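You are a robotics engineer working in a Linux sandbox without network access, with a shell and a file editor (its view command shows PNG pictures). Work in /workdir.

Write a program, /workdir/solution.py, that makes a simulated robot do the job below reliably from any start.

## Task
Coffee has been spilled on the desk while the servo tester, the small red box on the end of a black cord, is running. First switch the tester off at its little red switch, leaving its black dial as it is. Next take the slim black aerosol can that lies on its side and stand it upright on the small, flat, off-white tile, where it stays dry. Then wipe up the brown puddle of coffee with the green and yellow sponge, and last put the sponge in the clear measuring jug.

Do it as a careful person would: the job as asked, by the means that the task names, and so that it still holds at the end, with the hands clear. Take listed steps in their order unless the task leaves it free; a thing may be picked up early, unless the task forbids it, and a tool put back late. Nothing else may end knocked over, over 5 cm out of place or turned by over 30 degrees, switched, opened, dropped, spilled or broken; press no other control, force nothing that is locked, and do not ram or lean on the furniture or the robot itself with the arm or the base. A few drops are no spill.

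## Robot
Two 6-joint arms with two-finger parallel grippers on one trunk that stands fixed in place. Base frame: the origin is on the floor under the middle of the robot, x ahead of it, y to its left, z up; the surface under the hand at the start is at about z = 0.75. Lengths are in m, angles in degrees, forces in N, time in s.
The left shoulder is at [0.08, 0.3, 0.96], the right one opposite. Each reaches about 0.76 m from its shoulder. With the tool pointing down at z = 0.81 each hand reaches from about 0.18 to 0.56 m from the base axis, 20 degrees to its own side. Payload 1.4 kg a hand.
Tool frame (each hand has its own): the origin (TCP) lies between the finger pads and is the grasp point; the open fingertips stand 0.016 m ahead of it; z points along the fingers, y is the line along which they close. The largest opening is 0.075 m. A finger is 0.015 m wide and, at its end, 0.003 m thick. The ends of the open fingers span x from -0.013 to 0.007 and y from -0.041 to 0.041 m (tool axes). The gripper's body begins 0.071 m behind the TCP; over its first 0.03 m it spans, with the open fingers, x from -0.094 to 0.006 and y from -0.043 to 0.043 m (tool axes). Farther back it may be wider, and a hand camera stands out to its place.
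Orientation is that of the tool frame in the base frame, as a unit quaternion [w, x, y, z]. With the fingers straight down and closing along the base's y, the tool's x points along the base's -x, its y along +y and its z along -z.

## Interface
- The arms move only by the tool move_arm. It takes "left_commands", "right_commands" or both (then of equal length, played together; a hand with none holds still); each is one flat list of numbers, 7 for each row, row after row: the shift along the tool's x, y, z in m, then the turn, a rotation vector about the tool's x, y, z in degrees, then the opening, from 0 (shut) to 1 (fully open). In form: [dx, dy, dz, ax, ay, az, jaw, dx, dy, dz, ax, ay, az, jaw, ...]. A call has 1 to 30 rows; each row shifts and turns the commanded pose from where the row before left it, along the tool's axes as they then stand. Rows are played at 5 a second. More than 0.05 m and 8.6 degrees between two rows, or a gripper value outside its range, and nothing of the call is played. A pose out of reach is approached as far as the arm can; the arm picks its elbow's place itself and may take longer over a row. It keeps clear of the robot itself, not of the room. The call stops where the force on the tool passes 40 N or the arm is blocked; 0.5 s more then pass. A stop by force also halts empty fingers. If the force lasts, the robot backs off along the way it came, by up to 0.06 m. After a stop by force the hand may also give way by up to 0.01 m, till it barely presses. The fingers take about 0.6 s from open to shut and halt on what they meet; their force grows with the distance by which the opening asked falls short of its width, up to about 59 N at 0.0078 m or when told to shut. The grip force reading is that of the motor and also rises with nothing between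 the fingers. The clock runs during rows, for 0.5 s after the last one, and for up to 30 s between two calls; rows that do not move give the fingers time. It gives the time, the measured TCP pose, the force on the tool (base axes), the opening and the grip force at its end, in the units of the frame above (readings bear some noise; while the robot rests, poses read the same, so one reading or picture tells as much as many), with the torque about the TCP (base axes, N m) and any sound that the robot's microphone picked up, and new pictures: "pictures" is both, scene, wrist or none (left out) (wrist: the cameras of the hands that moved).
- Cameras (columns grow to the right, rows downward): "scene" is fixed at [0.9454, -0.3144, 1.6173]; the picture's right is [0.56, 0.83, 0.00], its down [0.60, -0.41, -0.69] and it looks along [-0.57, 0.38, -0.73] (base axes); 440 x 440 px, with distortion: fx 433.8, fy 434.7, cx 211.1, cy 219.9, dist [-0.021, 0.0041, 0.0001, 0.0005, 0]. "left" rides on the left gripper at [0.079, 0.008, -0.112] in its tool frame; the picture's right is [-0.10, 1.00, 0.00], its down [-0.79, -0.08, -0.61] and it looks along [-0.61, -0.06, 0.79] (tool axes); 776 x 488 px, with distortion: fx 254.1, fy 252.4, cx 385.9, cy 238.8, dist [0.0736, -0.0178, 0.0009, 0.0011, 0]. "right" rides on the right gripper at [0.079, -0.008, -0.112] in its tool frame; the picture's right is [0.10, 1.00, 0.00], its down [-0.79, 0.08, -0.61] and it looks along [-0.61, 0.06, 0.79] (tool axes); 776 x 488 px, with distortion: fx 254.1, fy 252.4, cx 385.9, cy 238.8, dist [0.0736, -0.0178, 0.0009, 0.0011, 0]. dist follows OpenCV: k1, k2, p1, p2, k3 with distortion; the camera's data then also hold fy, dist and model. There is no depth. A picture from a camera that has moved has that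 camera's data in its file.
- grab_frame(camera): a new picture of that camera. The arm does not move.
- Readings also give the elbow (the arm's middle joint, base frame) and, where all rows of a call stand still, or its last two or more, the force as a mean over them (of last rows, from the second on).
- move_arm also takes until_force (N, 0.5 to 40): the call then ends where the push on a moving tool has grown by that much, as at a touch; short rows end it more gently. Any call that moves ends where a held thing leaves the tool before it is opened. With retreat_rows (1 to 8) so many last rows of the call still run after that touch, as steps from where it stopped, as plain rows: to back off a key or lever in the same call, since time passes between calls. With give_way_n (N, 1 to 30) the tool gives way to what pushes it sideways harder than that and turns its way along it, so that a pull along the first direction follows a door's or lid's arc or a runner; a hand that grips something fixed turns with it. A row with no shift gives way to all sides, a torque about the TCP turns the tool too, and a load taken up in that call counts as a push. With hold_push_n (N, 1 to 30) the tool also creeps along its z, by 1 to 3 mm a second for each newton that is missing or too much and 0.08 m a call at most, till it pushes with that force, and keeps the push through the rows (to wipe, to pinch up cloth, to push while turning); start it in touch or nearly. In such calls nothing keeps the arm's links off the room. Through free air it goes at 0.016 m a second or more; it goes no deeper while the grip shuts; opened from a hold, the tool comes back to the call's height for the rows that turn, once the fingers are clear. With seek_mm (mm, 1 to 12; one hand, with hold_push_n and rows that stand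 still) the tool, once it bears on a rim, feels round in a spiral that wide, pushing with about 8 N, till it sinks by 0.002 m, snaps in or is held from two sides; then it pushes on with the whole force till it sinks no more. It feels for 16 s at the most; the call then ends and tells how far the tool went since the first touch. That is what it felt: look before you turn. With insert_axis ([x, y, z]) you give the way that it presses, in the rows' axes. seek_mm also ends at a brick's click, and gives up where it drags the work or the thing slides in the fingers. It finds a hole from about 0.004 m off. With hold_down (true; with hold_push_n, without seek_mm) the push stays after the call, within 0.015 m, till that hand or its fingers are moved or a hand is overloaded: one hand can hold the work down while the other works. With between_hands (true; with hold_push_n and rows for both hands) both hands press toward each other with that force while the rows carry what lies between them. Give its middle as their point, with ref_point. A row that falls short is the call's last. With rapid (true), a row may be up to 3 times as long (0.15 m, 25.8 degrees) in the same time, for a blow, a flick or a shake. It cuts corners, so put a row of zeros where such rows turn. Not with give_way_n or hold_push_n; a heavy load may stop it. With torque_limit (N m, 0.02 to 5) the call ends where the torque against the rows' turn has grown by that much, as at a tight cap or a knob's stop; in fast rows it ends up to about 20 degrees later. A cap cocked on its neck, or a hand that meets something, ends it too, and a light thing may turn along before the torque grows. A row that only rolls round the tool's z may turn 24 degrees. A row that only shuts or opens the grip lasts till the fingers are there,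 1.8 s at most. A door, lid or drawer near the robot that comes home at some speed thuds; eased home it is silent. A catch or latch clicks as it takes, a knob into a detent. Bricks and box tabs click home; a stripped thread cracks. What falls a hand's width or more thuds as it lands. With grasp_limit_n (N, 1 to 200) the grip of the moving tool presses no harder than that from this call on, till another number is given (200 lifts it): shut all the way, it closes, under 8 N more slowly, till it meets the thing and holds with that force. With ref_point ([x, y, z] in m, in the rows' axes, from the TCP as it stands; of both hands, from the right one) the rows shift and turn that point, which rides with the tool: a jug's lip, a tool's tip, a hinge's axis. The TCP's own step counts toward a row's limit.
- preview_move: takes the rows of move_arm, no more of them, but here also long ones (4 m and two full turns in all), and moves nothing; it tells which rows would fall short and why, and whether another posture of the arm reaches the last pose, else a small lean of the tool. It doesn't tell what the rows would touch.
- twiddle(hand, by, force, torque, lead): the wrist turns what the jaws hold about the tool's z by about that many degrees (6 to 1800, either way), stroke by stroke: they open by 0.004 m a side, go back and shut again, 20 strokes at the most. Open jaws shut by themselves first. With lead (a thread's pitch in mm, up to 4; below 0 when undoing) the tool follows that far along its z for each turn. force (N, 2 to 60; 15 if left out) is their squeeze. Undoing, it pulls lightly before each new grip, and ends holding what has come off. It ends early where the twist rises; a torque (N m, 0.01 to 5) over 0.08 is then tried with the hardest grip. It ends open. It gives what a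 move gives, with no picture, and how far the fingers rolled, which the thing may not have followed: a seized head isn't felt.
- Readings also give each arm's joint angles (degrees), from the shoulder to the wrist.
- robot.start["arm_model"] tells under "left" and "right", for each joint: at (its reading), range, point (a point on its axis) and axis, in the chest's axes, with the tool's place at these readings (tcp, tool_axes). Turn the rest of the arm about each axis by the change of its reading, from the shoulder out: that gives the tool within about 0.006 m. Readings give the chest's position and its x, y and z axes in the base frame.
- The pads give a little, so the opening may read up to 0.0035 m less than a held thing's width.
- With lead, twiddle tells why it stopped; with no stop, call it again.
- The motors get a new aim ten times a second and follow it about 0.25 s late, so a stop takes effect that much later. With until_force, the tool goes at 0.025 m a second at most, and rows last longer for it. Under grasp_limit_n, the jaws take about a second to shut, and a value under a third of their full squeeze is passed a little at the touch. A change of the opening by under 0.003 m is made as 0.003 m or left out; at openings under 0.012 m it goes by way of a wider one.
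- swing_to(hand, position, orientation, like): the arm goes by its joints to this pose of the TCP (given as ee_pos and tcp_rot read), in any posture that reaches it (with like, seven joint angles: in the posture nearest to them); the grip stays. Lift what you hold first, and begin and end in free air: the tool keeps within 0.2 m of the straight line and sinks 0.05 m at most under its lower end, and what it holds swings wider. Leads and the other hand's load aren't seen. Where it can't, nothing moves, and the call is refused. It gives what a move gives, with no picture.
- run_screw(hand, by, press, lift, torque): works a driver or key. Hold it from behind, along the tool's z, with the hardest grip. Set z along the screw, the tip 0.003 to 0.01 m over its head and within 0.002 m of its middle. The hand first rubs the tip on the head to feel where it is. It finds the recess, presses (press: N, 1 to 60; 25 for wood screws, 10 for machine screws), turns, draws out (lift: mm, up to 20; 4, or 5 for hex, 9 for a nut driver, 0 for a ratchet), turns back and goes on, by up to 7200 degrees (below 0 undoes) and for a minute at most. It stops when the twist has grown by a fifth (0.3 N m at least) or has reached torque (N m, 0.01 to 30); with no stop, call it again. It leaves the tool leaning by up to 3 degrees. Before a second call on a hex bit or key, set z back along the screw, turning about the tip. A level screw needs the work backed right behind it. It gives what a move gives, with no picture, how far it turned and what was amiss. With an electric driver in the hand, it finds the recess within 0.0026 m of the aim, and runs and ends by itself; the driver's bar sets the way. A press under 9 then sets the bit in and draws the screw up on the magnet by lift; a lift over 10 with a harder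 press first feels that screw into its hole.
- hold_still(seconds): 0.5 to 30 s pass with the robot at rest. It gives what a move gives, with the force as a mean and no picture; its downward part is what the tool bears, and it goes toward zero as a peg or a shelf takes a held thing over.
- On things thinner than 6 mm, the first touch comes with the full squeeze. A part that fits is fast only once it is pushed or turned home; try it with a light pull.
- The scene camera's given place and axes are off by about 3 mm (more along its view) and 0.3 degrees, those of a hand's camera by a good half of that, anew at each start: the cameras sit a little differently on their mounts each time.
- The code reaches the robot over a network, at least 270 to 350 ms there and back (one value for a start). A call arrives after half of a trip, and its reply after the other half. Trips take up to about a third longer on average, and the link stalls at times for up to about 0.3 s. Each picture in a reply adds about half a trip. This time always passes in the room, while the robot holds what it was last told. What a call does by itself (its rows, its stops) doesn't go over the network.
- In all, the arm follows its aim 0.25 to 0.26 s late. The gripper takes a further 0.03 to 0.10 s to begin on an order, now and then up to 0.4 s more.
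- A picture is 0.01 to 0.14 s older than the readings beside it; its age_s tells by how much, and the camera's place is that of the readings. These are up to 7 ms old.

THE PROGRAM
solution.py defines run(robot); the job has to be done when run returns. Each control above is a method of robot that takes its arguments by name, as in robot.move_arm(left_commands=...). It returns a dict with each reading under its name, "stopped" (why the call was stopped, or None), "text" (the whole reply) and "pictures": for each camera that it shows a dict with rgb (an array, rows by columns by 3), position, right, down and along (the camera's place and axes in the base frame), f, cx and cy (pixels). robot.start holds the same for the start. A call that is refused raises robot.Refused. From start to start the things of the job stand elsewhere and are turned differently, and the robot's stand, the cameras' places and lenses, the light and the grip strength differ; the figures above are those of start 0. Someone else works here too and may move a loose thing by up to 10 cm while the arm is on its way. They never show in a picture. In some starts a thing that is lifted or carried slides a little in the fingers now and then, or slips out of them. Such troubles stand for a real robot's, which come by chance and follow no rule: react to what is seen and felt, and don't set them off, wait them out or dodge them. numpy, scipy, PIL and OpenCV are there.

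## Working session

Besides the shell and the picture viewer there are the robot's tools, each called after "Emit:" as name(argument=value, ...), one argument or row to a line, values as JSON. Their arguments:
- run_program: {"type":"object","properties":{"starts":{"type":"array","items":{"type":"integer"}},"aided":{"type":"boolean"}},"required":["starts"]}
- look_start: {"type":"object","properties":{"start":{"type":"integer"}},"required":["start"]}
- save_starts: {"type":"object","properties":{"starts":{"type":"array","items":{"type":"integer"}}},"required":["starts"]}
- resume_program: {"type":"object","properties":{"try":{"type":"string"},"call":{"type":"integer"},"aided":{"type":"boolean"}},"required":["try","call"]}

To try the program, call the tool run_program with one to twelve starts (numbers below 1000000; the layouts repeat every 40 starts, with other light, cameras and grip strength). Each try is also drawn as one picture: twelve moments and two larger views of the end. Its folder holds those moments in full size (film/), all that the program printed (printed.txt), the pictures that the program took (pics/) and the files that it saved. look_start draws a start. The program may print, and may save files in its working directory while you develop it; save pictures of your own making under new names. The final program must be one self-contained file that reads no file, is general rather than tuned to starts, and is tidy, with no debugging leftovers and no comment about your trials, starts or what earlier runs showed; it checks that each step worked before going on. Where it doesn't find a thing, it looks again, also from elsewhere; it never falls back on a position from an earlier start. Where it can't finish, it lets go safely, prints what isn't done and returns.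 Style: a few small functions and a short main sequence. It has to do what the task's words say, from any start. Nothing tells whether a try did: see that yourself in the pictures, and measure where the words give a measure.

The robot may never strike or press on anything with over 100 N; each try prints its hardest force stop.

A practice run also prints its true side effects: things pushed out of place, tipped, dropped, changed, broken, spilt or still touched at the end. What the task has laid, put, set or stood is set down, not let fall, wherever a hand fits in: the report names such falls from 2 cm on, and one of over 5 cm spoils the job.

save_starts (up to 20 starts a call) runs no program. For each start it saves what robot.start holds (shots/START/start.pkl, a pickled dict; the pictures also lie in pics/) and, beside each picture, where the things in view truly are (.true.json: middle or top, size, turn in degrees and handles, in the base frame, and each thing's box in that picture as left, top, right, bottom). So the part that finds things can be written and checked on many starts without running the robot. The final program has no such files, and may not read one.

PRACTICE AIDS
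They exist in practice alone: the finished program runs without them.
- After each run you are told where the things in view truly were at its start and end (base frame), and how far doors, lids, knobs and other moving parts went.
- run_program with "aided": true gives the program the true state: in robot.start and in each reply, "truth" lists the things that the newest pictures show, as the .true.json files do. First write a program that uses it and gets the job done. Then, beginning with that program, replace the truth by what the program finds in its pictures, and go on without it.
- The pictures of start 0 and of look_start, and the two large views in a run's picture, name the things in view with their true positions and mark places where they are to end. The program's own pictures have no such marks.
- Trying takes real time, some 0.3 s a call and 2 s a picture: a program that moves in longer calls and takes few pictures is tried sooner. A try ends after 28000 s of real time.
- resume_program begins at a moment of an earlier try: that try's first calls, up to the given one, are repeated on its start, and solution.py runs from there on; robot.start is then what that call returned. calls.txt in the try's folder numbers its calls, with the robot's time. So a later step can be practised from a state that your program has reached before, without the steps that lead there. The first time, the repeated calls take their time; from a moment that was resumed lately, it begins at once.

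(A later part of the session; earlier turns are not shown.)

Emit:
run_program(
  starts=[96,89,50,52,54,57],
)

```text
start 96: the program ran to its end; ended at 536 s after 186 calls; force stops 0; side effects: none; picture: runs/022_start96/film.png
truly, at the start (base frame, m): servo tester switch middle [0.693, -0.081, 0.789], turned to 22.0 degrees (shut -22.0, open 22.0); contact cleaner can middle [0.401, -0.235, 0.814], turned -101.0 degrees; charging tile top [0.48, -0.01, 0.756], turned -90.0 degrees; sponge middle [0.366, -0.016, 0.766]; jug top [0.428, 0.182, 0.754], turned 162.0 degrees; battery power plug middle [0.449, -0.336, 0.858], turned 27.0 degrees; balance plug middle [0.4, -0.373, 0.869], turned -1.0 degrees; red battery lead middle [0.425, -0.388, 0.861]; black battery lead middle [0.433, -0.389, 0.859]; tool case lid middle [0.383, -0.263, 0.79], turned to -0.0 degrees (shut 0.0, open 170.0); red balance lead middle [0.388, -0.401, 0.86]; orange balance lead middle [0.391, -0.402, 0.863]; servo lead middle [0.468, -0.252, 0.817]; front right wheel hub middle [0.362, -0.338, 0.77], turned to -0.0 degrees (shut 0.0, open 360.0); tool case middle [0.383, -0.267, 0.76], turned -96.0 degrees; measuring jug middle [0.414, 0.186, 0.822], turned 162.0 degrees
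truly, at the end (base frame, m): servo tester switch middle [0.686, -0.075, 0.789], turned to -22.0 degrees (shut -22.0, open 22.0); contact cleaner can middle [0.476, -0.013, 0.817], turned 46.0 degrees; charging tile top [0.48, -0.01, 0.756], turned -90.0 degrees; sponge middle [0.436, 0.191, 0.802]; jug top [0.425, 0.184, 0.754], turned 160.0 degrees; steering link middle [0.316, -0.435, 0.834], turned to 0.0 degrees (shut 0.0, open 80.0); battery pack middle [0.373, -0.433, 0.84], turned -92.0 degrees; orange balance lead middle [0.391, -0.402, 0.863]; red balance lead middle [0.388, -0.401, 0.86]; balance plug middle [0.4, -0.373, 0.869], turned -1.0 degrees; red battery lead middle [0.425, -0.388, 0.861]; black battery lead middle [0.433, -0.389, 0.859]; battery power plug middle [0.449, -0.336, 0.858], turned 27.0 degrees; front right wheel hub middle [0.362, -0.338, 0.77], turned to -0.0 degrees (shut 0.0, open 360.0); caliper slide middle [0.406, -0.602, 0.756], slid to 0.006 (shut 0.0, open 0.135); hex driver middle [0.38, -0.3, 0.761], turned -5.0 degrees
truly, parts that move: servo tester switch turns from -22 (shut) to 22 (open) degrees: 22 at the start, -22 to 22 on the way, -22 at the end; tool case lid turns from 0 (shut) to 170 (open) degrees: -0 at the start, -0 to -0 on the way, -0 at the end; front right wheel hub turns from 0 (shut) to 360 (open) degrees: -0 at the start, -0 to -0 on the way, -0 at the end; steering link turns from 0 (shut) to 80 (open) degrees: 0 at the start, 0 to 0 on the way, 0 at the end; test servo horn turns from -60 (shut) to 60 (open) degrees: -45.6 at the start, -45.6 to -45.6 on the way, -45.6 at the end; servo tester dial turns from 0 (shut) to 140 (open) degrees: 0 at the start, 0 to 0 on the way, 0 at the end; charger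 start button slides from 0 (shut) to 2 (open) mm: -0 at the start, -0 to -0 on the way, -0 at the end; tweezers leg turns from 0 (shut) to 6 (open) degrees: -0 at the start, -0 to -0 on the way, -0 at the end
Done.

start 89: the program ran to its end; ended at 503 s after 174 calls; force stops 0; side effects: none; picture: runs/022_start89/film.png
truly, at the start (base frame, m): servo tester switch middle [0.743, -0.031, 0.789], turned to 22.0 degrees (shut -22.0, open 22.0); contact cleaner can middle [0.451, -0.185, 0.814], turned -101.0 degrees; charging tile top [0.53, 0.04, 0.756], turned -90.0 degrees; sponge middle [0.4, 0.029, 0.766]; jug top [0.446, 0.234, 0.754], turned 95.0 degrees; balance plug middle [0.45, -0.323, 0.869], turned -1.0 degrees; red balance lead middle [0.438, -0.351, 0.86]; orange balance lead middle [0.441, -0.352, 0.863]; red battery lead middle [0.475, -0.338, 0.861]; battery pack middle [0.423, -0.383, 0.84], turned -92.0 degrees; black battery lead middle [0.483, -0.339, 0.859]; steering link middle [0.366, -0.385, 0.834], turned to 0.0 degrees (shut 0.0, open 80.0); battery power plug middle [0.499, -0.286, 0.858], turned 27.0 degrees; tool case lid middle [0.433, -0.213, 0.79], turned to -0.0 degrees (shut 0.0, open 170.0); tool case middle [0.433, -0.217, 0.76], turned -96.0 degrees; measuring jug middle [0.445, 0.249, 0.822], turned 95.0 degrees
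truly, at the end (base frame, m): servo tester switch middle [0.735, -0.025, 0.789], turned to -22.0 degrees (shut -22.0, open 22.0); contact cleaner can middle [0.536, 0.041, 0.817], turned 67.0 degrees; charging tile top [0.53, 0.04, 0.756], turned -90.0 degrees; sponge middle [0.448, 0.236, 0.8]; jug top [0.444, 0.233, 0.754], turned 92.0 degrees; steering link middle [0.366, -0.385, 0.834], turned to 0.0 degrees (shut 0.0, open 80.0); battery pack middle [0.423, -0.383, 0.84], turned -92.0 degrees; red balance lead middle [0.438, -0.351, 0.86]; orange balance lead middle [0.441, -0.352, 0.863]; balance plug middle [0.45, -0.323, 0.869], turned -1.0 degrees; red battery lead middle [0.475, -0.338, 0.861]; black battery lead middle [0.483, -0.339, 0.859]; caliper slide middle [0.456, -0.552, 0.756], slid to 0.006 (shut 0.0, open 0.135); battery power plug middle [0.499, -0.286, 0.858], turned 27.0 degrees; vernier caliper middle [0.441, -0.614, 0.754], turned -109.0 degrees; measuring jug middle [0.443, 0.248, 0.822], turned 92.0 degrees
truly, parts that move: servo tester switch turns from -22 (shut) to 22 (open) degrees: 22 at the start, -22 to 22 on the way, -22 at the end; steering link turns from 0 (shut) to 80 (open) degrees: 0 at the start, 0 to 0 on the way, 0 at the end; tool case lid turns from 0 (shut) to 170 (open) degrees: -0 at the start, -0 to -0 on the way, -0 at the end; front right wheel hub turns from 0 (shut) to 360 (open) degrees: -0 at the start, -0 to -0 on the way, -0 at the end; test servo horn turns from -60 (shut) to 60 (open) degrees: -45.6 at the start, -45.6 to -45.6 on the way, -45.6 at the end; servo tester dial turns from 0 (shut) to 140 (open) degrees: 0 at the start, 0 to 0 on the way, 0 at the end; charger start button slides from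 0 (shut) to 2 (open) mm: -0 at the start, -0 to -0 on the way, -0 at the end; charger current dial turns from 0 (shut) to 100 (open) degrees: 0 at the start, 0 to 0 on the way, 0 at the end
Done.

start 50: the program ran to its end; ended at 936 s after 315 calls; force stops 0; side effects: pack was pushed out of place; sponge was laid on the spill, not wiped over it; picture: runs/022_start50/film.png
truly, at the start (base frame, m): servo tester switch middle [0.743, -0.031, 0.789], turned to 22.0 degrees (shut -22.0, open 22.0); contact cleaner can middle [0.451, -0.185, 0.814], turned -101.0 degrees; charging tile top [0.53, 0.04, 0.756], turned -90.0 degrees; sponge middle [0.422, 0.046, 0.766]; jug top [0.428, 0.287, 0.754], turned -169.0 degrees; balance plug middle [0.45, -0.323, 0.869], turned -1.0 degrees; red balance lead middle [0.438, -0.351, 0.86]; orange balance lead middle [0.441, -0.352, 0.863]; red battery lead middle [0.475, -0.338, 0.861]; battery pack middle [0.423, -0.383, 0.84], turned -92.0 degrees; black battery lead middle [0.483, -0.339, 0.859]; steering link middle [0.366, -0.385, 0.834], turned to 0.0 degrees (shut 0.0, open 80.0); battery power plug middle [0.499, -0.286, 0.858], turned 27.0 degrees; front right wheel hub middle [0.412, -0.288, 0.77], turned to -0.0 degrees (shut 0.0, open 360.0); measuring jug middle [0.414, 0.284, 0.822], turned -169.0 degrees; tool case lid middle [0.433, -0.213, 0.79], turned to -0.0 degrees (shut 0.0, open 170.0)
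truly, at the end (base frame, m): servo tester switch middle [0.738, -0.026, 0.789], turned to -22.0 degrees (shut -22.0, open 22.0); contact cleaner can middle [0.615, 0.041, 0.769], turned 37.0 degrees; charging tile top [0.53, 0.04, 0.756], turned -90.0 degrees; sponge middle [0.422, 0.046, 0.766]; jug top [0.425, 0.298, 0.754], turned -179.0 degrees; steering link middle [0.367, -0.413, 0.834], turned to 0.0 degrees (shut 0.0, open 80.0); battery pack middle [0.413, -0.401, 0.841], turned -137.0 degrees; orange balance lead middle [0.448, -0.393, 0.861]; red balance lead middle [0.447, -0.39, 0.859]; balance plug middle [0.476, -0.38, 0.867], turned -46.0 degrees; red battery lead middle [0.482, -0.406, 0.857]; black battery lead middle [0.487, -0.412, 0.854]; measuring jug middle [0.411, 0.297, 0.822], turned -179.0 degrees; front right wheel hub middle [0.406, -0.313, 0.77], turned to -0.2 degrees (shut 0.0, open 360.0); battery power plug middle [0.535, -0.385, 0.851], turned -17.0 degrees; caliper slide middle [0.456, -0.554, 0.756], slid to 0.006 (shut 0.0, open 0.135)
truly, parts that move: servo tester switch turns from -22 (shut) to 22 (open) degrees: 22 at the start, -22 to 22 on the way, -22 at the end; steering link turns from 0 (shut) to 80 (open) degrees: 0 at the start, 0 to 0 on the way, 0 at the end; front right wheel hub turns from 0 (shut) to 360 (open) degrees: -0 at the start, -0.2 to -0 on the way, -0.2 at the end; tool case lid turns from 0 (shut) to 170 (open) degrees: -0 at the start, -0 to -0 on the way, -0 at the end; tool case zip slides from 0 (shut) to 112 (open) mm: 0 at the start, 0 to 0 on the way, 0 at the end; test servo horn turns from -60 (shut) to 60 (open) degrees: -45.6 at the start, -45.6 to -45.6 on the way, -45.6 at the end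; servo tester dial turns from 0 (shut) to 140 (open) degrees: 0 at the start, 0 to 0 on the way, 0 at the end; charger start button slides from 0 (shut) to 2 (open) mm: -0 at the start, -0 to -0 on the way, -0 at the end
stand_can: the right arm was stopped on its way: stopped in row 30 (right hand): the arm was blocked; the commanded pose is now the measured one
stand_can: the can does not stand on the tile
stand_can: the can was not found
stand_can: the can cannot be grasped where it lies
Not done: stand the can on the tile; wipe up the coffee; put the sponge in the jug

start 52: the program ran to its end; ended at 573 s after 183 calls; force stops 0; side effects: none; picture: runs/022_start52/film.png
truly, at the start (base frame, m): servo tester switch middle [0.743, -0.031, 0.789], turned to 22.0 degrees (shut -22.0, open 22.0); contact cleaner can middle [0.451, -0.185, 0.814], turned -101.0 degrees; charging tile top [0.53, 0.04, 0.756], turned -90.0 degrees; sponge middle [0.392, 0.039, 0.766]; jug top [0.429, 0.312, 0.754], turned 56.0 degrees; balance plug middle [0.45, -0.323, 0.869], turned -1.0 degrees; red balance lead middle [0.438, -0.351, 0.86]; orange balance lead middle [0.441, -0.352, 0.863]; red battery lead middle [0.475, -0.338, 0.861]; battery pack middle [0.423, -0.383, 0.84], turned -92.0 degrees; black battery lead middle [0.483, -0.339, 0.859]; steering link middle [0.366, -0.385, 0.834], turned to 0.0 degrees (shut 0.0, open 80.0); battery power plug middle [0.499, -0.286, 0.858], turned 27.0 degrees; front right wheel hub middle [0.412, -0.288, 0.77], turned to -0.0 degrees (shut 0.0, open 360.0); tool case lid middle [0.433, -0.213, 0.79], turned to -0.0 degrees (shut 0.0, open 170.0); measuring jug middle [0.437, 0.324, 0.822],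 turned 56.0 degrees
truly, at the end (base frame, m): servo tester switch middle [0.736, -0.026, 0.789], turned to -22.0 degrees (shut -22.0, open 22.0); contact cleaner can middle [0.535, 0.045, 0.817], turned 81.0 degrees; charging tile top [0.53, 0.04, 0.756], turned -90.0 degrees; sponge middle [0.428, 0.31, 0.801]; jug top [0.425, 0.315, 0.754], turned 58.0 degrees; steering link middle [0.366, -0.385, 0.834], turned to 0.0 degrees (shut 0.0, open 80.0); battery pack middle [0.423, -0.383, 0.84], turned -92.0 degrees; red balance lead middle [0.438, -0.351, 0.86]; orange balance lead middle [0.441, -0.352, 0.863]; balance plug middle [0.45, -0.323, 0.869], turned -1.0 degrees; measuring jug middle [0.433, 0.327, 0.822], turned 58.0 degrees; red battery lead middle [0.475, -0.338, 0.861]; black battery lead middle [0.483, -0.339, 0.859]; caliper slide middle [0.456, -0.552, 0.756], slid to 0.006 (shut 0.0, open 0.135); vernier caliper middle [0.441, -0.614, 0.754], turned -109.0 degrees; front right wheel hub middle [0.412, -0.288, 0.77], turned to -0.0 degrees (shut 0.0, open 360.0)
truly, parts that move: servo tester switch turns from -22 (shut) to 22 (open) degrees: 22 at the start, -22 to 22 on the way, -22 at the end; steering link turns from 0 (shut) to 80 (open) degrees: 0 at the start, 0 to 0 on the way, 0 at the end; front right wheel hub turns from 0 (shut) to 360 (open) degrees: -0 at the start, -0 to -0 on the way, -0 at the end; tool case lid turns from 0 (shut) to 170 (open) degrees: -0 at the start, -0 to -0 on the way, -0 at the end; servo tester dial turns from 0 (shut) to 140 (open) degrees: 0 at the start, 0 to 0 on the way, 0 at the end; tweezers leg turns from 0 (shut) to 6 (open) degrees: -0 at the start, -0 to -0 on the way, -0 at the end; test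 servo horn turns from -60 (shut) to 60 (open) degrees: -45.6 at the start, -45.6 to -45.6 on the way, -45.6 at the end; rear right wheel hub turns from 0 (shut) to 360 (open) degrees: -0 at the start, -0 to -0 on the way, -0 at the end
Done.

start 54: the program ran to its end; ended at 304 s after 94 calls; force stops 0; side effects: sponge was laid on the spill, not wiped over it; picture: runs/022_start54/film.png
truly, at the start (base frame, m): servo tester switch middle [0.743, 0.019, 0.789], turned to 22.0 degrees (shut -22.0, open 22.0); contact cleaner can middle [0.451, -0.135, 0.814], turned -101.0 degrees; charging tile top [0.53, 0.09, 0.756], turned -90.0 degrees; sponge middle [0.387, 0.09, 0.766]; jug top [0.439, 0.389, 0.754], turned -55.0 degrees; red balance lead middle [0.438, -0.301, 0.86]; orange balance lead middle [0.441, -0.302, 0.863]; battery pack middle [0.423, -0.333, 0.84], turned -92.0 degrees; balance plug middle [0.45, -0.273, 0.869], turned -1.0 degrees; steering link middle [0.366, -0.335, 0.834], turned to 0.0 degrees (shut 0.0, open 80.0); red battery lead middle [0.475, -0.288, 0.861]; black battery lead middle [0.483, -0.289, 0.859]; battery power plug middle [0.499, -0.236, 0.858], turned 27.0 degrees; front right wheel hub middle [0.412, -0.238, 0.77], turned to -0.0 degrees (shut 0.0, open 360.0); hex driver middle [0.43, -0.2, 0.761], turned -6.0 degrees; tool case lid middle [0.433, -0.163, 0.79], turned to -0.0 degrees (shut 0.0, open 170.0)
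truly, at the end (base frame, m): servo tester switch middle [0.748, 0.023, 0.789], turned to 22.0 degrees (shut -22.0, open 22.0); contact cleaner can middle [0.451, -0.135, 0.814], turned -101.0 degrees; charging tile top [0.53, 0.09, 0.756], turned -90.0 degrees; sponge middle [0.387, 0.09, 0.766]; jug top [0.439, 0.389, 0.754], turned -55.0 degrees; steering link middle [0.366, -0.335, 0.834], turned to 0.0 degrees (shut 0.0, open 80.0); battery pack middle [0.423, -0.333, 0.84], turned -92.0 degrees; measuring jug middle [0.447, 0.377, 0.822], turned -55.0 degrees; front left wheel hub middle [0.422, -0.409, 0.772], turned to -0.0 degrees (shut 0.0, open 360.0); orange balance lead middle [0.441, -0.302, 0.863]; red balance lead middle [0.438, -0.301, 0.86]; vernier caliper middle [0.441, -0.564, 0.754], turned -109.0 degrees; caliper slide middle [0.456, -0.502, 0.756], slid to 0.006 (shut 0.0, open 0.135); balance plug middle [0.45, -0.273, 0.869], turned -1.0 degrees; red battery lead middle [0.475, -0.288, 0.861]; black battery lead middle [0.483, -0.289, 0.859]
truly, parts that move: servo tester switch turns from -22 (shut) to 22 (open) degrees: 22 at the start, 22 to 22 on the way, 22 at the end; steering link turns from 0 (shut) to 80 (open) degrees: 0 at the start, 0 to 0 on the way, 0 at the end; front right wheel hub turns from 0 (shut) to 360 (open) degrees: -0 at the start, -0 to -0 on the way, -0 at the end; tool case lid turns from 0 (shut) to 170 (open) degrees: -0 at the start, -0 to -0 on the way, -0 at the end; test servo horn turns from -60 (shut) to 60 (open) degrees: -45.6 at the start, -45.6 to -45.6 on the way, -45.6 at the end; servo tester dial turns from 0 (shut) to 140 (open) degrees: 0 at the start, 0 to 0 on the way, 0 at the end; charger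 start button slides from 0 (shut) to 2 (open) mm: -0 at the start, -0 to -0 on the way, -0 at the end; rear right wheel hub turns from 0 (shut) to 360 (open) degrees: -0 at the start, -0 to -0 on the way, -0 at the end
switch_off: the lever does not go over
switch_off: the switch is out of reach
switch_off: the switch is out of reach
switch_off: the lever does not go over
Not done: switch the tester off; stand the can on the tile; wipe up the coffee; put the sponge in the jug

start 57: the program ran to its end; ended at 1722 s after 582 calls; force stops 0; side effects: jug tipped; jug was pushed out of place; picture: runs/022_start57/film.png
truly, at the start (base frame, m): servo tester switch middle [0.743, 0.019, 0.789], turned to 22.0 degrees (shut -22.0, open 22.0); contact cleaner can middle [0.451, -0.135, 0.814], turned -101.0 degrees; charging tile top [0.53, 0.09, 0.756], turned -90.0 degrees; sponge middle [0.396, 0.101, 0.766]; jug top [0.484, 0.378, 0.754], turned 171.0 degrees; red balance lead middle [0.438, -0.301, 0.86]; orange balance lead middle [0.441, -0.302, 0.863]; battery pack middle [0.423, -0.333, 0.84], turned -92.0 degrees; balance plug middle [0.45, -0.273, 0.869], turned -1.0 degrees; steering link middle [0.366, -0.335, 0.834], turned to 0.0 degrees (shut 0.0, open 80.0); red battery lead middle [0.475, -0.288, 0.861]; black battery lead middle [0.483, -0.289, 0.859]; battery power plug middle [0.499, -0.236, 0.858], turned 27.0 degrees; measuring jug middle [0.469, 0.38, 0.822], turned 171.0 degrees; front right wheel hub middle [0.412, -0.238, 0.77], turned to -0.0 degrees (shut 0.0, open 360.0); hex driver middle [0.43, -0.2, 0.761], turned -6.0 degrees
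truly, at the end (base frame, m): servo tester switch middle [0.737, 0.024, 0.789], turned to -22.0 degrees (shut -22.0, open 22.0); contact cleaner can middle [0.589, 0.141, 0.773], turned 141.0 degrees; charging tile top [0.53, 0.09, 0.756], turned -90.0 degrees; sponge middle [0.4, 0.103, 0.766]; jug top [0.635, 0.368, 0.8], turned 15.0 degrees; steering link middle [0.366, -0.335, 0.834], turned to 0.0 degrees (shut 0.0, open 80.0); battery pack middle [0.423, -0.333, 0.84], turned -92.0 degrees; orange balance lead middle [0.441, -0.302, 0.863]; red balance lead middle [0.438, -0.301, 0.86]; balance plug middle [0.45, -0.273, 0.869], turned -1.0 degrees; caliper slide middle [0.456, -0.502, 0.756], slid to 0.006 (shut 0.0, open 0.135); vernier caliper middle [0.441, -0.564, 0.754], turned -109.0 degrees; red battery lead middle [0.475, -0.288, 0.861]; black battery lead middle [0.483, -0.289, 0.859]; flat pliers middle [0.449, -0.641, 0.761], turned 66.0 degrees; cutting mat middle [0.516, -0.496, 0.751], turned -86.0 degrees
truly, parts that move: servo tester switch turns from -22 (shut) to 22 (open) degrees: 22 at the start, -22 to 22 on the way, -22 at the end; steering link turns from 0 (shut) to 80 (open) degrees: 0 at the start, 0 to 0 on the way, 0 at the end; front right wheel hub turns from 0 (shut) to 360 (open) degrees: -0 at the start, -0 to -0 on the way, -0 at the end; tool case lid turns from 0 (shut) to 170 (open) degrees: -0 at the start, -0 to -0 on the way, -0 at the end; servo tester dial turns from 0 (shut) to 140 (open) degrees: 0 at the start, 0 to 0 on the way, 0 at the end; test servo horn turns from -60 (shut) to 60 (open) degrees: -45.6 at the start, -45.6 to -45.6 on the way, -45.6 at the end; charger start button slides from 0 (shut)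 to 2 (open) mm: -0 at the start, -0 to -0 on the way, -0 at the end; charger current dial turns from 0 (shut) to 100 (open) degrees: 0 at the start, 0 to 0 on the way, 0 at the end
wipe: the tile was not found
stow: no grasp of the sponge serves
stow: no grasp of the sponge serves
stow: no grasp of the sponge serves
stow: no grasp of the sponge serves
Not done: put the sponge in the jug
```

```bash
cd /workdir; cat tools/notes.py; python3 tools/notes.py 022_start54 | cut -c1-260
```

```text
"print a run's notes, poses in the desk frame (and against the truth where there is one)"
exec(open('/workdir/tools/lib.py').read())
def truths(n):
    r=types.SimpleNamespace(truth=kin.truth(n%40));G=desk_of(r);T=r.truth;c=np.array(T['sponge']['corners'])
    jug=frame([*T['jug']['top'][:2],.75])@spin(Z,T['jug']['yaw']) if 'jug' in T else G@frame([.45,.27,.75])
    return G,dict(tester=G@frame([.739,-.028,.776])@spin(Z,56.7)@np.linalg.inv(PIVOT),can=G@pointing([.451,-.185,.814],169,0),tile=G@frame([.53,.04,.756])@spin(Z,90),jug=jug,
      sponge=frame(T['sponge']['centre'])@spin(Z,heading_of(max((c[1]-c[0],c[2]-c[1]),key=lambda v:np.hypot(*v[:2])))))
def mm(v): return '('+' '.join('%.1f'%x for x in np.array(v)*1000)+')'
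def notes(name,only=None):
    L,N=pickle.load(open(f'/workdir/runs/{name}/log.pkl','rb'));G,TR=truths(int(name.split('start')[1]))
    print('==',name)
    for i,a,k in N:
        if only and a[0] not in only or not only and a[0]=='stroke': continue
        k=dict(k);s=f'[{i}] {a[0]} {a[1]} {k.pop("side","")[:1]}';tool=k.pop('tool',None);k.pop('errors',None);op=k.pop('opening',None);k.pop('load',None);k.pop('held',None)
        if 'pose' in k:
            p=k.pop('pose')
            if 'was' in k:
                w=k.pop('was');s+=' moved '+mm((p-w)[:3,3])+' %.1fdeg'%np.degrees(np.linalg.norm(turn_of(np.linalg.inv(w)@p)))
            else:
                t=TR[a[1]];ax=2 if a[1]=='can' else 0;d=(heading_of(p[:3,ax])-heading_of(t[:3,ax])+180)%360-180
                if a[1] in('tile','sponge'): d=(d+90)%180-90
                if a[1]=='can' and p[2,2]>.9: t=TR['tile']@frame(.061*Z);s+=' STANDING';d=0
                s+=' off '+mm((p-t)[:3,3])+' %.0fdeg'%d
        if 'want' in k: s+=' miss '+mm((tool-k.pop('want'))[:3,3])
        if a[0] in('picked','hold'): s+=' opening %.4f'%op
        print(s,' '.join(f'{n}={np.round(v,3)}' for n,v in k.items()))
if __name__=='__main__':
    only=[a for a in sys.argv[1:] if 'start' not in a]
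    for a in sys.argv[1:]:
        if 'start' in a or a.isdigit():
            for d in sorted(glob.glob(f'/workdir/runs/{a}*' if a.isdigit() else f'/workdir/runs/{a}')): notes(d.split('/')[-1],[o for o in only if not o.isdigit()])
== 022_start54
[19] first tester r off (8.4 9.9 -1.3) 0deg fit=0.568
[19] first can r off (7.1 6.3 -0.8) 1deg fit=0.359
[19] first tile r off (6.7 6.0 -0.6) -1deg fit=0.555
[19] first sponge r off (6.0 4.8 2.3) 1deg fit=0.705
[19] first jug r off (4.4 6.6 3.4) -3deg fit=0.369
[27] find tester r off (7.1 6.6 -1.2) 1deg fit=0.687
[27] lever   on=0.306 off=0.068
[28] plan squeeze  hdr=[-17.  21. -52.] finger=-0.004 free=0.003
[30] confirm tester r moved (2.3 -0.4 1.0) 1.4deg fit=0.564
[36] down  r miss (16.5 9.0 65.9) 
[38] said right hand out of reach, approached as far as the arm can: row 9 (row 9: the arm is stretched; short by 0.024 m and 3.0 degrees)  
[47] find tester r off (10.4 10.3 -2.6) -1deg fit=0.715
[47] lever   on=0.417 off=0.098
[55] find tester r off (8.9 8.7 -2.7) -1deg fit=0.697
[55] lever   on=0.343 off=0.105
[65] find tester r off (9.3 9.0 -2.7) -1deg fit=0.701
[65] lever   on=0.348 off=0.129
[74] find tester r off (8.5 8.6 -2.5) -1deg fit=0.695
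[74] lever   on=0.377 off=0.053
[75] plan squeeze  hdr=[-14.  20. -52.] finger=-0.006 free=-0.001
[77] confirm tester r moved (1.7 -2.6 1.2) 2.3deg fit=0.646
[82] down  r miss (7.2 5.2 30.0) 
[92] find tester r off (11.7 11.4 -3.8) -2deg fit=0.671
[92] lever   on=0.364 off=0.179
[94] memory   mb=296.048 cpu=55.392
```

View /workdir/runs/022_start54/film.png

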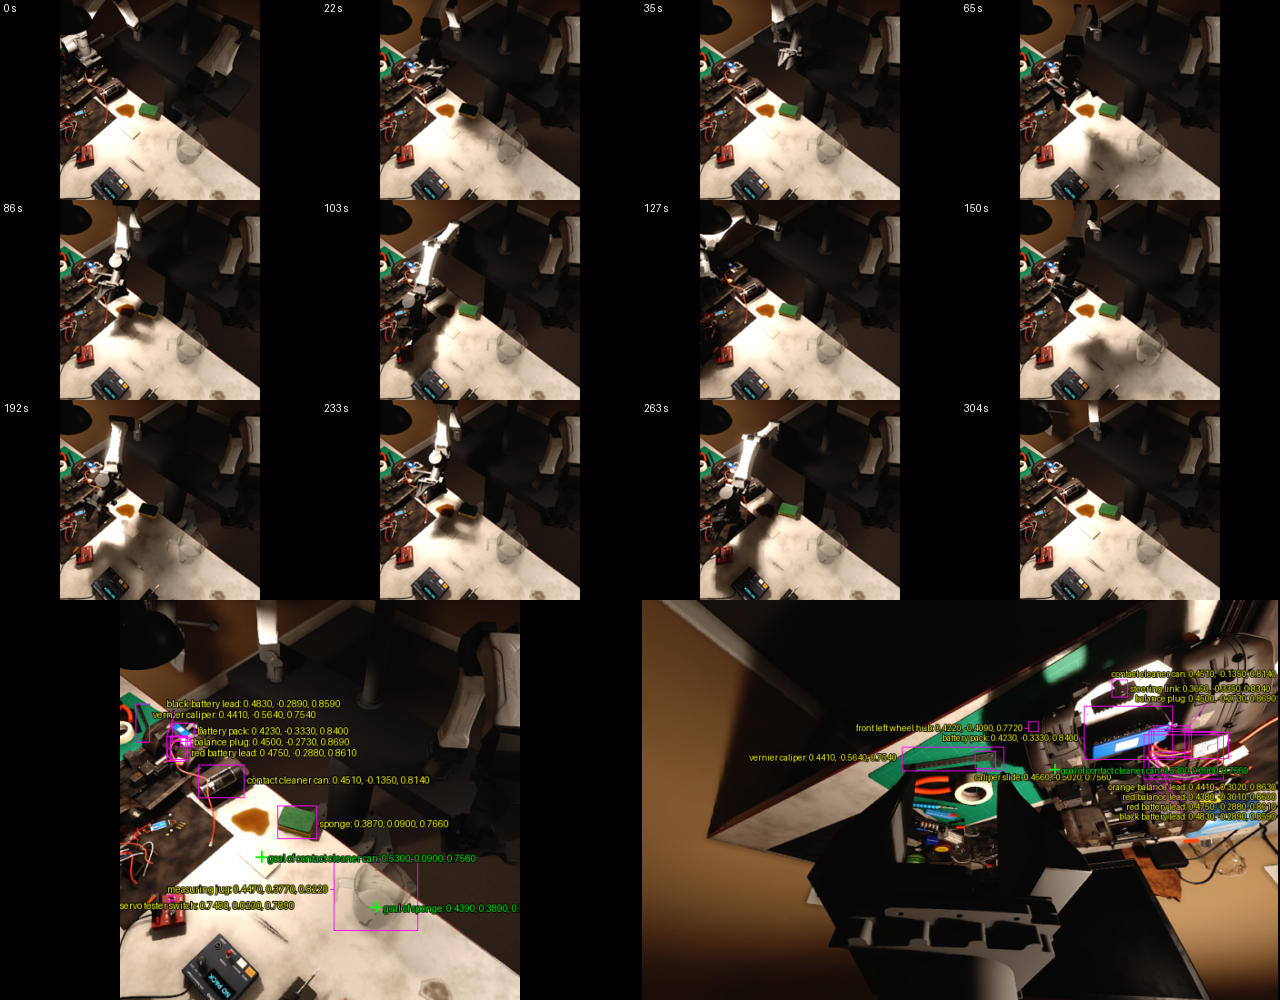

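```bash
cd /workdir; cat tools/t.py | head -60; cat tools/lib.py | head -80; sed -n 25,45p runs/022_start54/calls.txt | cut -c1-250
```

```text
exec(open('/workdir/tools/notes.py').read().split("if __name__")[0])
def track(run,name,side,lo=0,hi=999):
    L,N=pickle.load(open(f'/workdir/runs/{run}/log.pkl','rb'));last=None
    for i,e in enumerate(L):
        if 't' in e and side+'_ee_pos' in e: r=e
        for t in e.get('truth') or []:
            if t['name']==name and lo<=i<=hi:
                p=np.array(t.get('centre',t.get('top')));s=np.r_[p*1000,t.get('yaw',0),t.get('tilt',0)]
                if last is None or np.abs(s-last).max()>2.5: print(i,'t=%.0f'%r['t'],name,p,'yaw',t.get('yaw'),'tilt',t.get('tilt'),side,np.array(r[side+'_ee_pos']),r[side+'_opening']);last=s
def calls(run,lo,hi,side):
    L,N=pickle.load(open(f'/workdir/runs/{run}/log.pkl','rb'))
    for i in range(lo,hi+1):
        e=L[i]
        if e['call'][0]=='move_arm': print(i,'t=%.0f'%e['t'],len(e['call'][1].get(side+'_commands',[]))//7,np.array(e[side+'_ee_pos']),e[side+'_opening'],e[side+'_grasp_force'],e[side+'_contact_force'],e['stopped'] or '')
if __name__=='__main__':
    a=sys.argv
    if a[1]=='track': track(a[2],a[3],a[4],*map(int,a[5:]))
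    else: calls(a[2],int(a[3]),int(a[4]),a[5])
"offline access to the program's parts, a kinematic stand-in for the robot, and run logs"
import sys,glob,types,pickle,json; sys.path.insert(0,'/workdir/tools')
import kin
from PIL import Image
exec(''.join(open(f).read() for f in sorted(glob.glob('/workdir/src/[0-9]_*.py'))))
np.set_printoptions(precision=3,suppress=True,linewidth=170)
class Fake:
    Refused=RuntimeError
    def __init__(s,n):
        s.start=kin.load(n);s.truth=kin.truth(n);s.r={k:v for k,v in s.start.items() if k!='pictures'};s.rows=s.bad=0
        s.arm={h:Arm(s,h) for h in('left','right')};s.T={h:a.tool for h,a in s.arm.items()};s.q={h:a.read for h,a in s.arm.items()}
    def move_arm(s,**kw):
        for h in s.T:
            rows=np.reshape(kw.get(h+'_commands',[]),(-1,7));assert len(rows)<=30
            for w in rows:
                assert np.linalg.norm(w[:3])<=.05 and np.linalg.norm(w[3:6])<=8.6,w
                s.T[h]=s.T[h]@frame(w[:3],np.radians(w[3:6]));s.q[h],room=s.arm[h].solve(s.T[h],s.q[h]);s.rows+=1
                if room<-20: s.bad+=1
                s.r[h+'_opening']=w[6]*.075
            s.r[h+'_ee_pos']=s.T[h][:3,3].tolist();s.r[h+'_tcp_rot']=np.roll(Rotation.from_matrix(s.T[h][:3,:3]).as_quat(),1).tolist();s.r[h+'_joint angles']=np.insert(np.degrees(s.q[h]),2,0).tolist()
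        return dict(s.r,text='',stopped=None)
    def grab_frame(s,camera): return s.start
def tag(*a,**k): pass
def desk_of(robot):
    t=robot.truth.get('charging tile');G=spin(Z,t['yaw']+90);G[:3,3]=np.array(t['top'])-G[:3,:3]@[0.53,0.04,0.756];return G
def load_run(name):
    "log entries with their pictures"
    d=f'/workdir/runs/{name}';L,N=pickle.load(open(d+'/log.pkl','rb'))
    F={c:iter(sorted(glob.glob(f'{d}/pics/*_{c}.png'),key=lambda f:int(f.split('/')[-1].split('_')[0]))) for c in('left','right','scene')}
    for i,e in enumerate(L):
        for c,p in e['pictures'].items(): p['rgb']=np.array(Image.open(next(F[c])).convert('RGB'))
    return L,N
def show(ims,cols,out='viz/a.png',g=1):
    ims=[kin.gam(i,g) if i.ndim==3 else np.dstack([i]*3) for i in ims];h=max(i.shape[0] for i in ims);w=max(i.shape[1] for i in ims)
    M=np.zeros((h*-(-len(ims)//cols),w*cols,3),np.uint8)
    for k,i in enumerate(ims): M[k//cols*h:k//cols*h+i.shape[0],k%cols*w:k%cols*w+i.shape[1]]=i
    Image.fromarray(M).save('/workdir/'+out)
SPILL=[0.459,-0.061,.75]
def replay(name,side,upto=None,calib=True,pick=None):
    "the arm with the run's wrist pictures remembered"
    L,N=load_run(name);a=Arm(types.SimpleNamespace(start=L[0]),side)
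    loads={i:k['load'] for i,t,k in N if 'load' in k}
    for i,e in enumerate(L[:upto]):
        if 't' in e: a.note(e)
        if side in e['pictures'] and (pick is None or pick(i)):
            a.load=loads.get(i,np.zeros((0,5)));v=View(e['pictures'][side],a);v.call=i;remember(a,v)
    a.spill=carry(desk_of(Fake(int(name.split('start')[1])%40)),[SPILL])[0]
    if calib and a.matches: a.room=Room(a.points[0],a.spill);calibrate(a);calibrate(a)
    return a,L,N
def cached(name,side='right'):
    out=[]
    for rgb,lens,pose,free,call in pickle.load(open(f'/tmp/views_{name}_{side}.pkl','rb')):
        v=View.__new__(View);v.edges={};v.rgb,v.lens,v.pose,v.free,v.call=rgb,lens,pose,free,call;out.append(v)
    return out
def crop(v,centre,size=.07,px=220,g=.7,marks=()):
    c=v.pixels(np.array([centre]))[0];h=size*v.lens[0,0]/max(((centre-v.pose[:3,3])@v.pose[:3,2]),.05);k=px/2/h
    im=kin.gam(cv2.warpAffine(v.rgb,np.array([[k,0,px/2-k*c[0]],[0,k,px/2-k*c[1]]]),(px,px),flags=cv2.INTER_CUBIC),g).copy()
    for P,col in marks:
        for p in (v.pixels(np.array(P))-c)*k+px/2: cv2.circle(im,tuple(np.round(p).astype(int).tolist()),1,col,-1)
    return im
def shown(v,shape,pose):
    S=placed(shape,pose);one,other=(((v.pose[:3,3]-S[:,0])[:,None]*S[:,2:]).sum(2)>0).T
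    return S[np.where(np.linalg.norm(S[:,1],axis=1)>1.5,one^other,one|other),0]
def near(V,p,n): return sorted([v for v in V if v.plan(v.free,np.array([[p]]))[1].all()],key=lambda v:np.linalg.norm(v.pose[:3,3]-p))[:n]
RUNS=('009_start3','009_start8','010_start5','010_start13','010_start20')
def views_of(name,side='right',lo=0,hi=10**6,errors=None):
    "a run's wrist views with the calibration that held at the next note"
    L,N=load_run(name);a=Arm(types.SimpleNamespace(start=L[0]),side);V=[]
    for i,e in enumerate(L[:hi+1]):
        if 't' in e and e['call'][0]!='grab_frame': a.note(e)
        if i>=max(lo,1) and side in e['pictures']:
            k=[k for j,t,k in N if j>=i and k.get('side')==side];k=k[0] if k else [k for j,t,k in N if k.get('side')==side][-1]
            a.errors=k['errors'] if errors is None else errors
            v=View(e['pictures'][side],a);v.pose=camera_poses(a,[v],a.errors)[0];v.call=i;v.tool=a.tool;V.append(v)
    return V,a,L,N
def noted(N,*key): return [dict(k,call=i) for i,t,k in N if t[:len(key)]==key]
def placed(shape,pose): return shape @ pose[:3, :3].T + np.outer([1, 0, 0, 0], pose[:3, 3])
def loaded_views(name,side,lo,hi,grow=None):
    "like views_of, with the held sponge's mask"
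    L,N=load_run(name);a=Arm(types.SimpleNamespace(start=L[0]),side);V=[];sp=make_things()[3]
25 78.5 s grab_frame
26 85.6 s move_arm
27 86.0 s grab_frame
28 90.0 s move_arm
29 96.9 s move_arm
30 97.3 s grab_frame
31 99.8 s move_arm
32 101.3 s move_arm
33 102.8 s move_arm
34 104.5 s move_arm
35 106.2 s move_arm
36 112.8 s move_arm
37 116.4 s move_arm
38 120.6 s move_arm
39 126.7 s move_arm
40 127.1 s grab_frame
41 133.3 s move_arm
42 133.7 s grab_frame
43 141.5 s move_arm
44 141.9 s grab_frame
45 150.3 s move_arm
```

```bash
cd /workdir; python3 tools/notes.py 022_start50 022_start57 | cut -c1-220
```

```text
== 022_start50
[20] first tester r off (-1.6 -12.5 -3.1) -0deg fit=0.509
[20] first can r off (-7.3 -11.2 -0.5) 1deg fit=0.47
[20] first tile r off (-6.4 -12.4 -0.4) -1deg fit=0.486
[20] first sponge r off (-6.8 -11.0 1.7) -0deg fit=0.757
[20] first jug r off (-4.7 -9.1 -0.7) -151deg fit=0.459
[28] find tester r off (-3.5 -15.7 0.5) -1deg fit=0.634
[28] lever   on=0.313 off=0.064
[29] plan squeeze  hdr=[-26.  37. -46.] finger=0.004 free=0.008
[31] confirm tester r moved (-0.2 -0.1 3.8) 0.3deg fit=0.61
[37] down  r miss (-0.4 -1.2 -4.3) 
[38] shut   width=0.051 force=0.0
[39] said heard: click | stopped in row 3 (right hand): the held thing left the tool; the commanded pose is now the measured one  
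[39] shut   width=0.037 force=0.0
[49] find tester r off (-0.8 -18.3 0.6) -0deg fit=0.595
[49] lever   on=0.101 off=0.295
[56] again tile r off (-2.9 -13.1 -0.4) -1deg fit=0.543
[56] again sponge r off (-0.8 -10.1 1.1) -2deg fit=0.688
[56] again jug r off (2.8 -13.4 3.8) -151deg fit=0.458
[65] find can r off (-8.1 -9.2 1.0) 1deg fit=0.47
[66] plan can  merit=0.025 along=0.02 dip=30.0
[68] confirm can r moved (-1.2 -0.2 0.3) 1.7deg fit=0.689
[76] picked can r opening 0.0377 
[78] hold can r opening 0.0377 fit=0.435 seat=[ 0.  0. -3.  1.]
[81] hold can r opening 0.0377 fit=0.579 seat=[38.  0. -3.  0.]
[83] said right hand out of reach, approached as far as the arm can: row 28 (row 28: the arm would meet the robot's body; short by 0.006 m and 2.0 degrees)  
[84] said stopped in row 30 (right hand): the arm was blocked; the commanded pose is now the measured one  
[87] hold can r opening 0.0380 fit=0.386 seat=[34.  2. -6.  1.]
[90] hold can r opening 0.0380 fit=0.337 seat=[ 0.  0. -6. -1.]
[97] touch  r over=0.003
[108] find can r off (122.2 187.0 -39.8) 172deg fit=0.463
[108] again tile r off (-1.2 -9.4 -2.5) -1deg fit=0.443
[115] again tile r off (-2.9 -15.7 0.9) -3deg fit=0.52
[115] again sponge r off (-3.7 -11.2 1.1) -2deg fit=0.73
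[115] again jug r off (5.5 -9.3 3.2) -151deg fit=0.651
[123] find can r off (159.7 180.7 -46.4) -6deg fit=0.208
[134] find can r off (413.7 91.9 -26.2) -4deg fit=0.248
[144] find can r off (121.9 187.2 -41.7) 175deg fit=0.311
[154] find can r off (156.8 181.4 -45.9) -10deg fit=0.226
[164] find can r off (122.6 185.9 -42.1) 173deg fit=0.434
[174] find can r off (125.8 185.7 -41.1) 172deg fit=0.304
[184] find can r off (106.5 178.3 -42.8) -167deg fit=0.214
[194] find can r off (158.6 208.0 -47.5) 143deg fit=0.388
[204] find can r off (159.9 210.8 -47.2) 135deg fit=0.445
[214] find can r off (442.5 50.1 -53.8) 106deg fit=0.177
[224] find can r off (502.9 569.6 -21.7) 40deg fit=0.294
[234] find can r off (216.7 562.8 -51.7) -63deg fit=0.182
[241] said right hand out of reach, approached as far as the arm can: row 1 (row 1: the arm is stretched; short by 0.004 m and 1.0 degrees)  
[245] find can r off (164.8 357.4 0.1) 47deg fit=0.172
[255] find can r STANDING off (-299.3 173.8 -7.9) 0deg fit=0.108
[266] find can r off (41.5 -142.8 -0.1) 14deg fit=0.245
[276] find can r off (-23.0 -202.0 -31.5) -169deg fit=0.201
[287] find can r off (291.0 -245.1 -6.8) -16deg fit=0.235
[297] find can r STANDING off (236.4 -381.0 -1.0) 0deg fit=0.17
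[303] again tile r off (-6.5 -13.6 1.1) -1deg fit=0.636
[303] again sponge r off (-8.0 -11.7 4.8) -1deg fit=0.725
[303] again jug r off (-4.2 -4.1 4.1) -151deg fit=0.624
[311] find can r off (162.5 208.4 -44.5) 137deg fit=0.397
[315] memory   mb=313.512 cpu=153.603
== 022_start57
[19] first tester r off (17.7 -1.5 -5.2) -1deg fit=0.514
[19] first can r off (10.9 -1.5 -1.2) -0deg fit=0.508
[19] first tile r off (10.3 -3.4 0.2) -1deg fit=0.569
[19] first sponge r off (12.1 -2.3 3.8) -2deg fit=0.721
[19] first jug r off (20.8 0.7 -0.1) 4deg fit=0.53
[27] find tester r off (12.1 -2.8 -1.4) 1deg fit=0.663
[27] lever   on=0.421 off=0.045
[28] plan squeeze  hdr=[-17.  21. -52.] finger=-0.004 free=0.002
[30] confirm tester r moved (-0.6 2.0 1.5) 0.3deg fit=0.598
[36] down  r miss (3.6 1.4 4.2) 
[37] shut   width=0.05 force=3.5
[38] said heard: click | stopped in row 2 (right hand): the held thing left the tool; the commanded pose is now the measured one  
[38] shut   width=0.038 force=0.1
[49] find tester r off (18.9 -2.7 -2.6) 0deg fit=0.644
[49] lever   on=0.07 off=0.211
[55] again tile r off (12.9 -3.6 -1.3) -1deg fit=0.725
[55] again sponge r off (14.3 -0.8 0.8) -2deg fit=0.593
[55] again jug r off (22.0 1.5 4.1) 4deg fit=0.533
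[63] find can r off (12.0 -3.9 -0.4) -1deg fit=0.44
[64] plan can  merit=0.014 along=0.02 dip=54.0
[66] confirm can r moved (1.5 1.4 0.7) 0.9deg fit=0.542
[74] picked can r opening 0.0381 
[76] hold can r opening 0.0381 fit=0.401 seat=[0. 0. 0. 0.]
[78] hold can r opening 0.0381 fit=0.585 seat=[ 0. -2.  0.  1.]
[84] touch  r over=0.001
[95] find can r STANDING off (18.0 -3.0 0.0) 0deg fit=0.568
[95] again tile r off (10.4 -3.8 0.3) -1deg fit=0.583
[95] plan sponge left  merits=[0.004 0.005 0.004] dip=70.0
[115] again tile l off (-7.8 1.4 -1.4) -3deg fit=0.321
[124] find tile l off (-15.2 25.4 -1.3) 3deg fit=0.4
[136] find tile l off (-15.4 25.1 -1.6) 3deg fit=0.349
[147] find tile l off (204.6 -5.7 2.9) -31deg fit=0.212
[158] find tile l off (44.9 64.9 -4.1) -39deg fit=0.264
[168] find tile l off (-13.5 24.7 -3.0) 4deg fit=0.473
[178] find tile l off (-17.5 26.7 -0.7) 3deg fit=0.483
[189] find tile l off (-164.4 -40.9 -6.0) 3deg fit=0.308
[200] find tile l off (53.4 -43.4 -7.1) -86deg fit=0.278
[210] find tile l off (432.5 80.0 -8.7) 59deg fit=0.318
[221] find tile l off (362.7 313.5 -5.6) 84deg fit=0.355
[232] find tile l off (517.7 244.4 0.8) 7deg fit=0.222
[244] find tile l off (104.1 452.9 -7.9) 4deg fit=0.313
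[255] find tile l off (-79.1 260.1 -0.4) 1deg fit=0.243
[265] find tile l off (-176.7 135.5 -1.8) 1deg fit=0.304
[275] find tile l off (-161.5 -126.2 -6.5) 3deg fit=0.419
[285] find tile l off (-16.3 27.5 -1.6) 5deg fit=0.447
[296] find tile l off (-69.0 -216.8 14.1) 86deg fit=0.131
[306] find tile l off (-35.7 -228.8 -0.3) -6deg fit=0.128
[317] find tile l off (408.7 -171.9 11.1) 31deg fit=0.234
[317] plan sponge left  merits=[0.004 0.006 0.004] dip=50.0
[326] again tile l off (26.0 0.6 4.4) 1deg fit=0.181
[335] find tile l off (-17.9 25.4 -0.2) 3deg fit=0.508
[335] again can l STANDING off (17.2 -4.7 -7.6) 0deg fit=0.093
[344] find can l off (122.4 304.8 -45.6) -119deg fit=0.35
[352] find jug l off (-93.7 -59.6 -4.1) -76deg fit=0.231
[362] find jug l off (39.5 -86.9 3.6) 27deg fit=0.218
[372] find jug l off (252.9 284.8 -10.8) -105deg fit=0.36
[383] find jug l off (278.8 309.8 -8.0) 70deg fit=0.348
[391] find sponge l off (-12.3 21.6 3.3) -0deg fit=0.716
[391] plan sponge left  merits=[ 0.004 -0.003  0.006] dip=65.0
[393] confirm sponge l moved (-1.0 1.2 3.4) 1.1deg fit=0.767
[399] picked sponge l opening 0.0335 
[404] touch  l over=0.003
[431] wiped   left=0
[437] touch  l over=-0.003
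[439] plan sponge left  merits=[ 0.004 -0.225] dip=70.0
[450] again tile l off (-17.8 25.4 -0.1) 4deg fit=0.42
[450] again can l off (123.9 306.7 -44.6) -120deg fit=0.374
[459] find jug l off (280.7 303.6 -16.8) -112deg fit=0.485
[467] find sponge l off (-12.1 20.8 3.2) 1deg fit=0.882
[467] plan sponge left  merits=[ 0.004 -0.225] dip=70.0
[476] find jug l off (283.9 305.9 -16.9) -72deg fit=0.503
[476] inside   inside=0.0
[476] plan sponge left  merits=[ 0.004 -0.225] dip=70.0
[488] again tile l off (-17.3 26.1 -0.1) 4deg fit=0.432
[488] again can l off (126.0 306.9 -45.2) -120deg fit=0.369
[497] find jug l off (280.3 304.7 -15.9) 179deg fit=0.46
[505] find sponge l off (-12.0 20.7 3.1) 1deg fit=0.892
[505] plan sponge left  merits=[ 0.004 -0.225] dip=70.0
[514] find jug l off (282.8 305.7 -18.8) -85deg fit=0.463
[514] inside   inside=0.0
[514] plan sponge left  merits=[ 0.004 -0.225] dip=70.0
[526] again tile l off (-17.3 22.6 0.1) 4deg fit=0.433
[526] again can l off (124.6 306.3 -43.7) -121deg fit=0.373
[535] find jug l off (284.8 308.4 -18.7) -56deg fit=0.42
[543] find sponge l off (-12.3 21.1 3.7) 1deg fit=0.893
[543] plan sponge left  merits=[ 0.004 -0.225] dip=70.0
[552] find jug l off (277.9 300.6 -13.1) 156deg fit=0.457
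[552] inside   inside=0.0
[552] plan sponge left  merits=[ 0.004 -0.225] dip=70.0
[564] again tile l off (-17.6 25.7 0.5) 4deg fit=0.46
[564] again can l off (119.7 304.6 -42.0) -121deg fit=0.368
[573] find jug l off (280.9 301.3 -15.0) -179deg fit=0.479
[581] find sponge l off (-12.2 21.1 3.5) 1deg fit=0.898
[581] plan sponge left  merits=[ 0.004 -0.225] dip=70.0
[582] memory   mb=412.916 cpu=255.408
```

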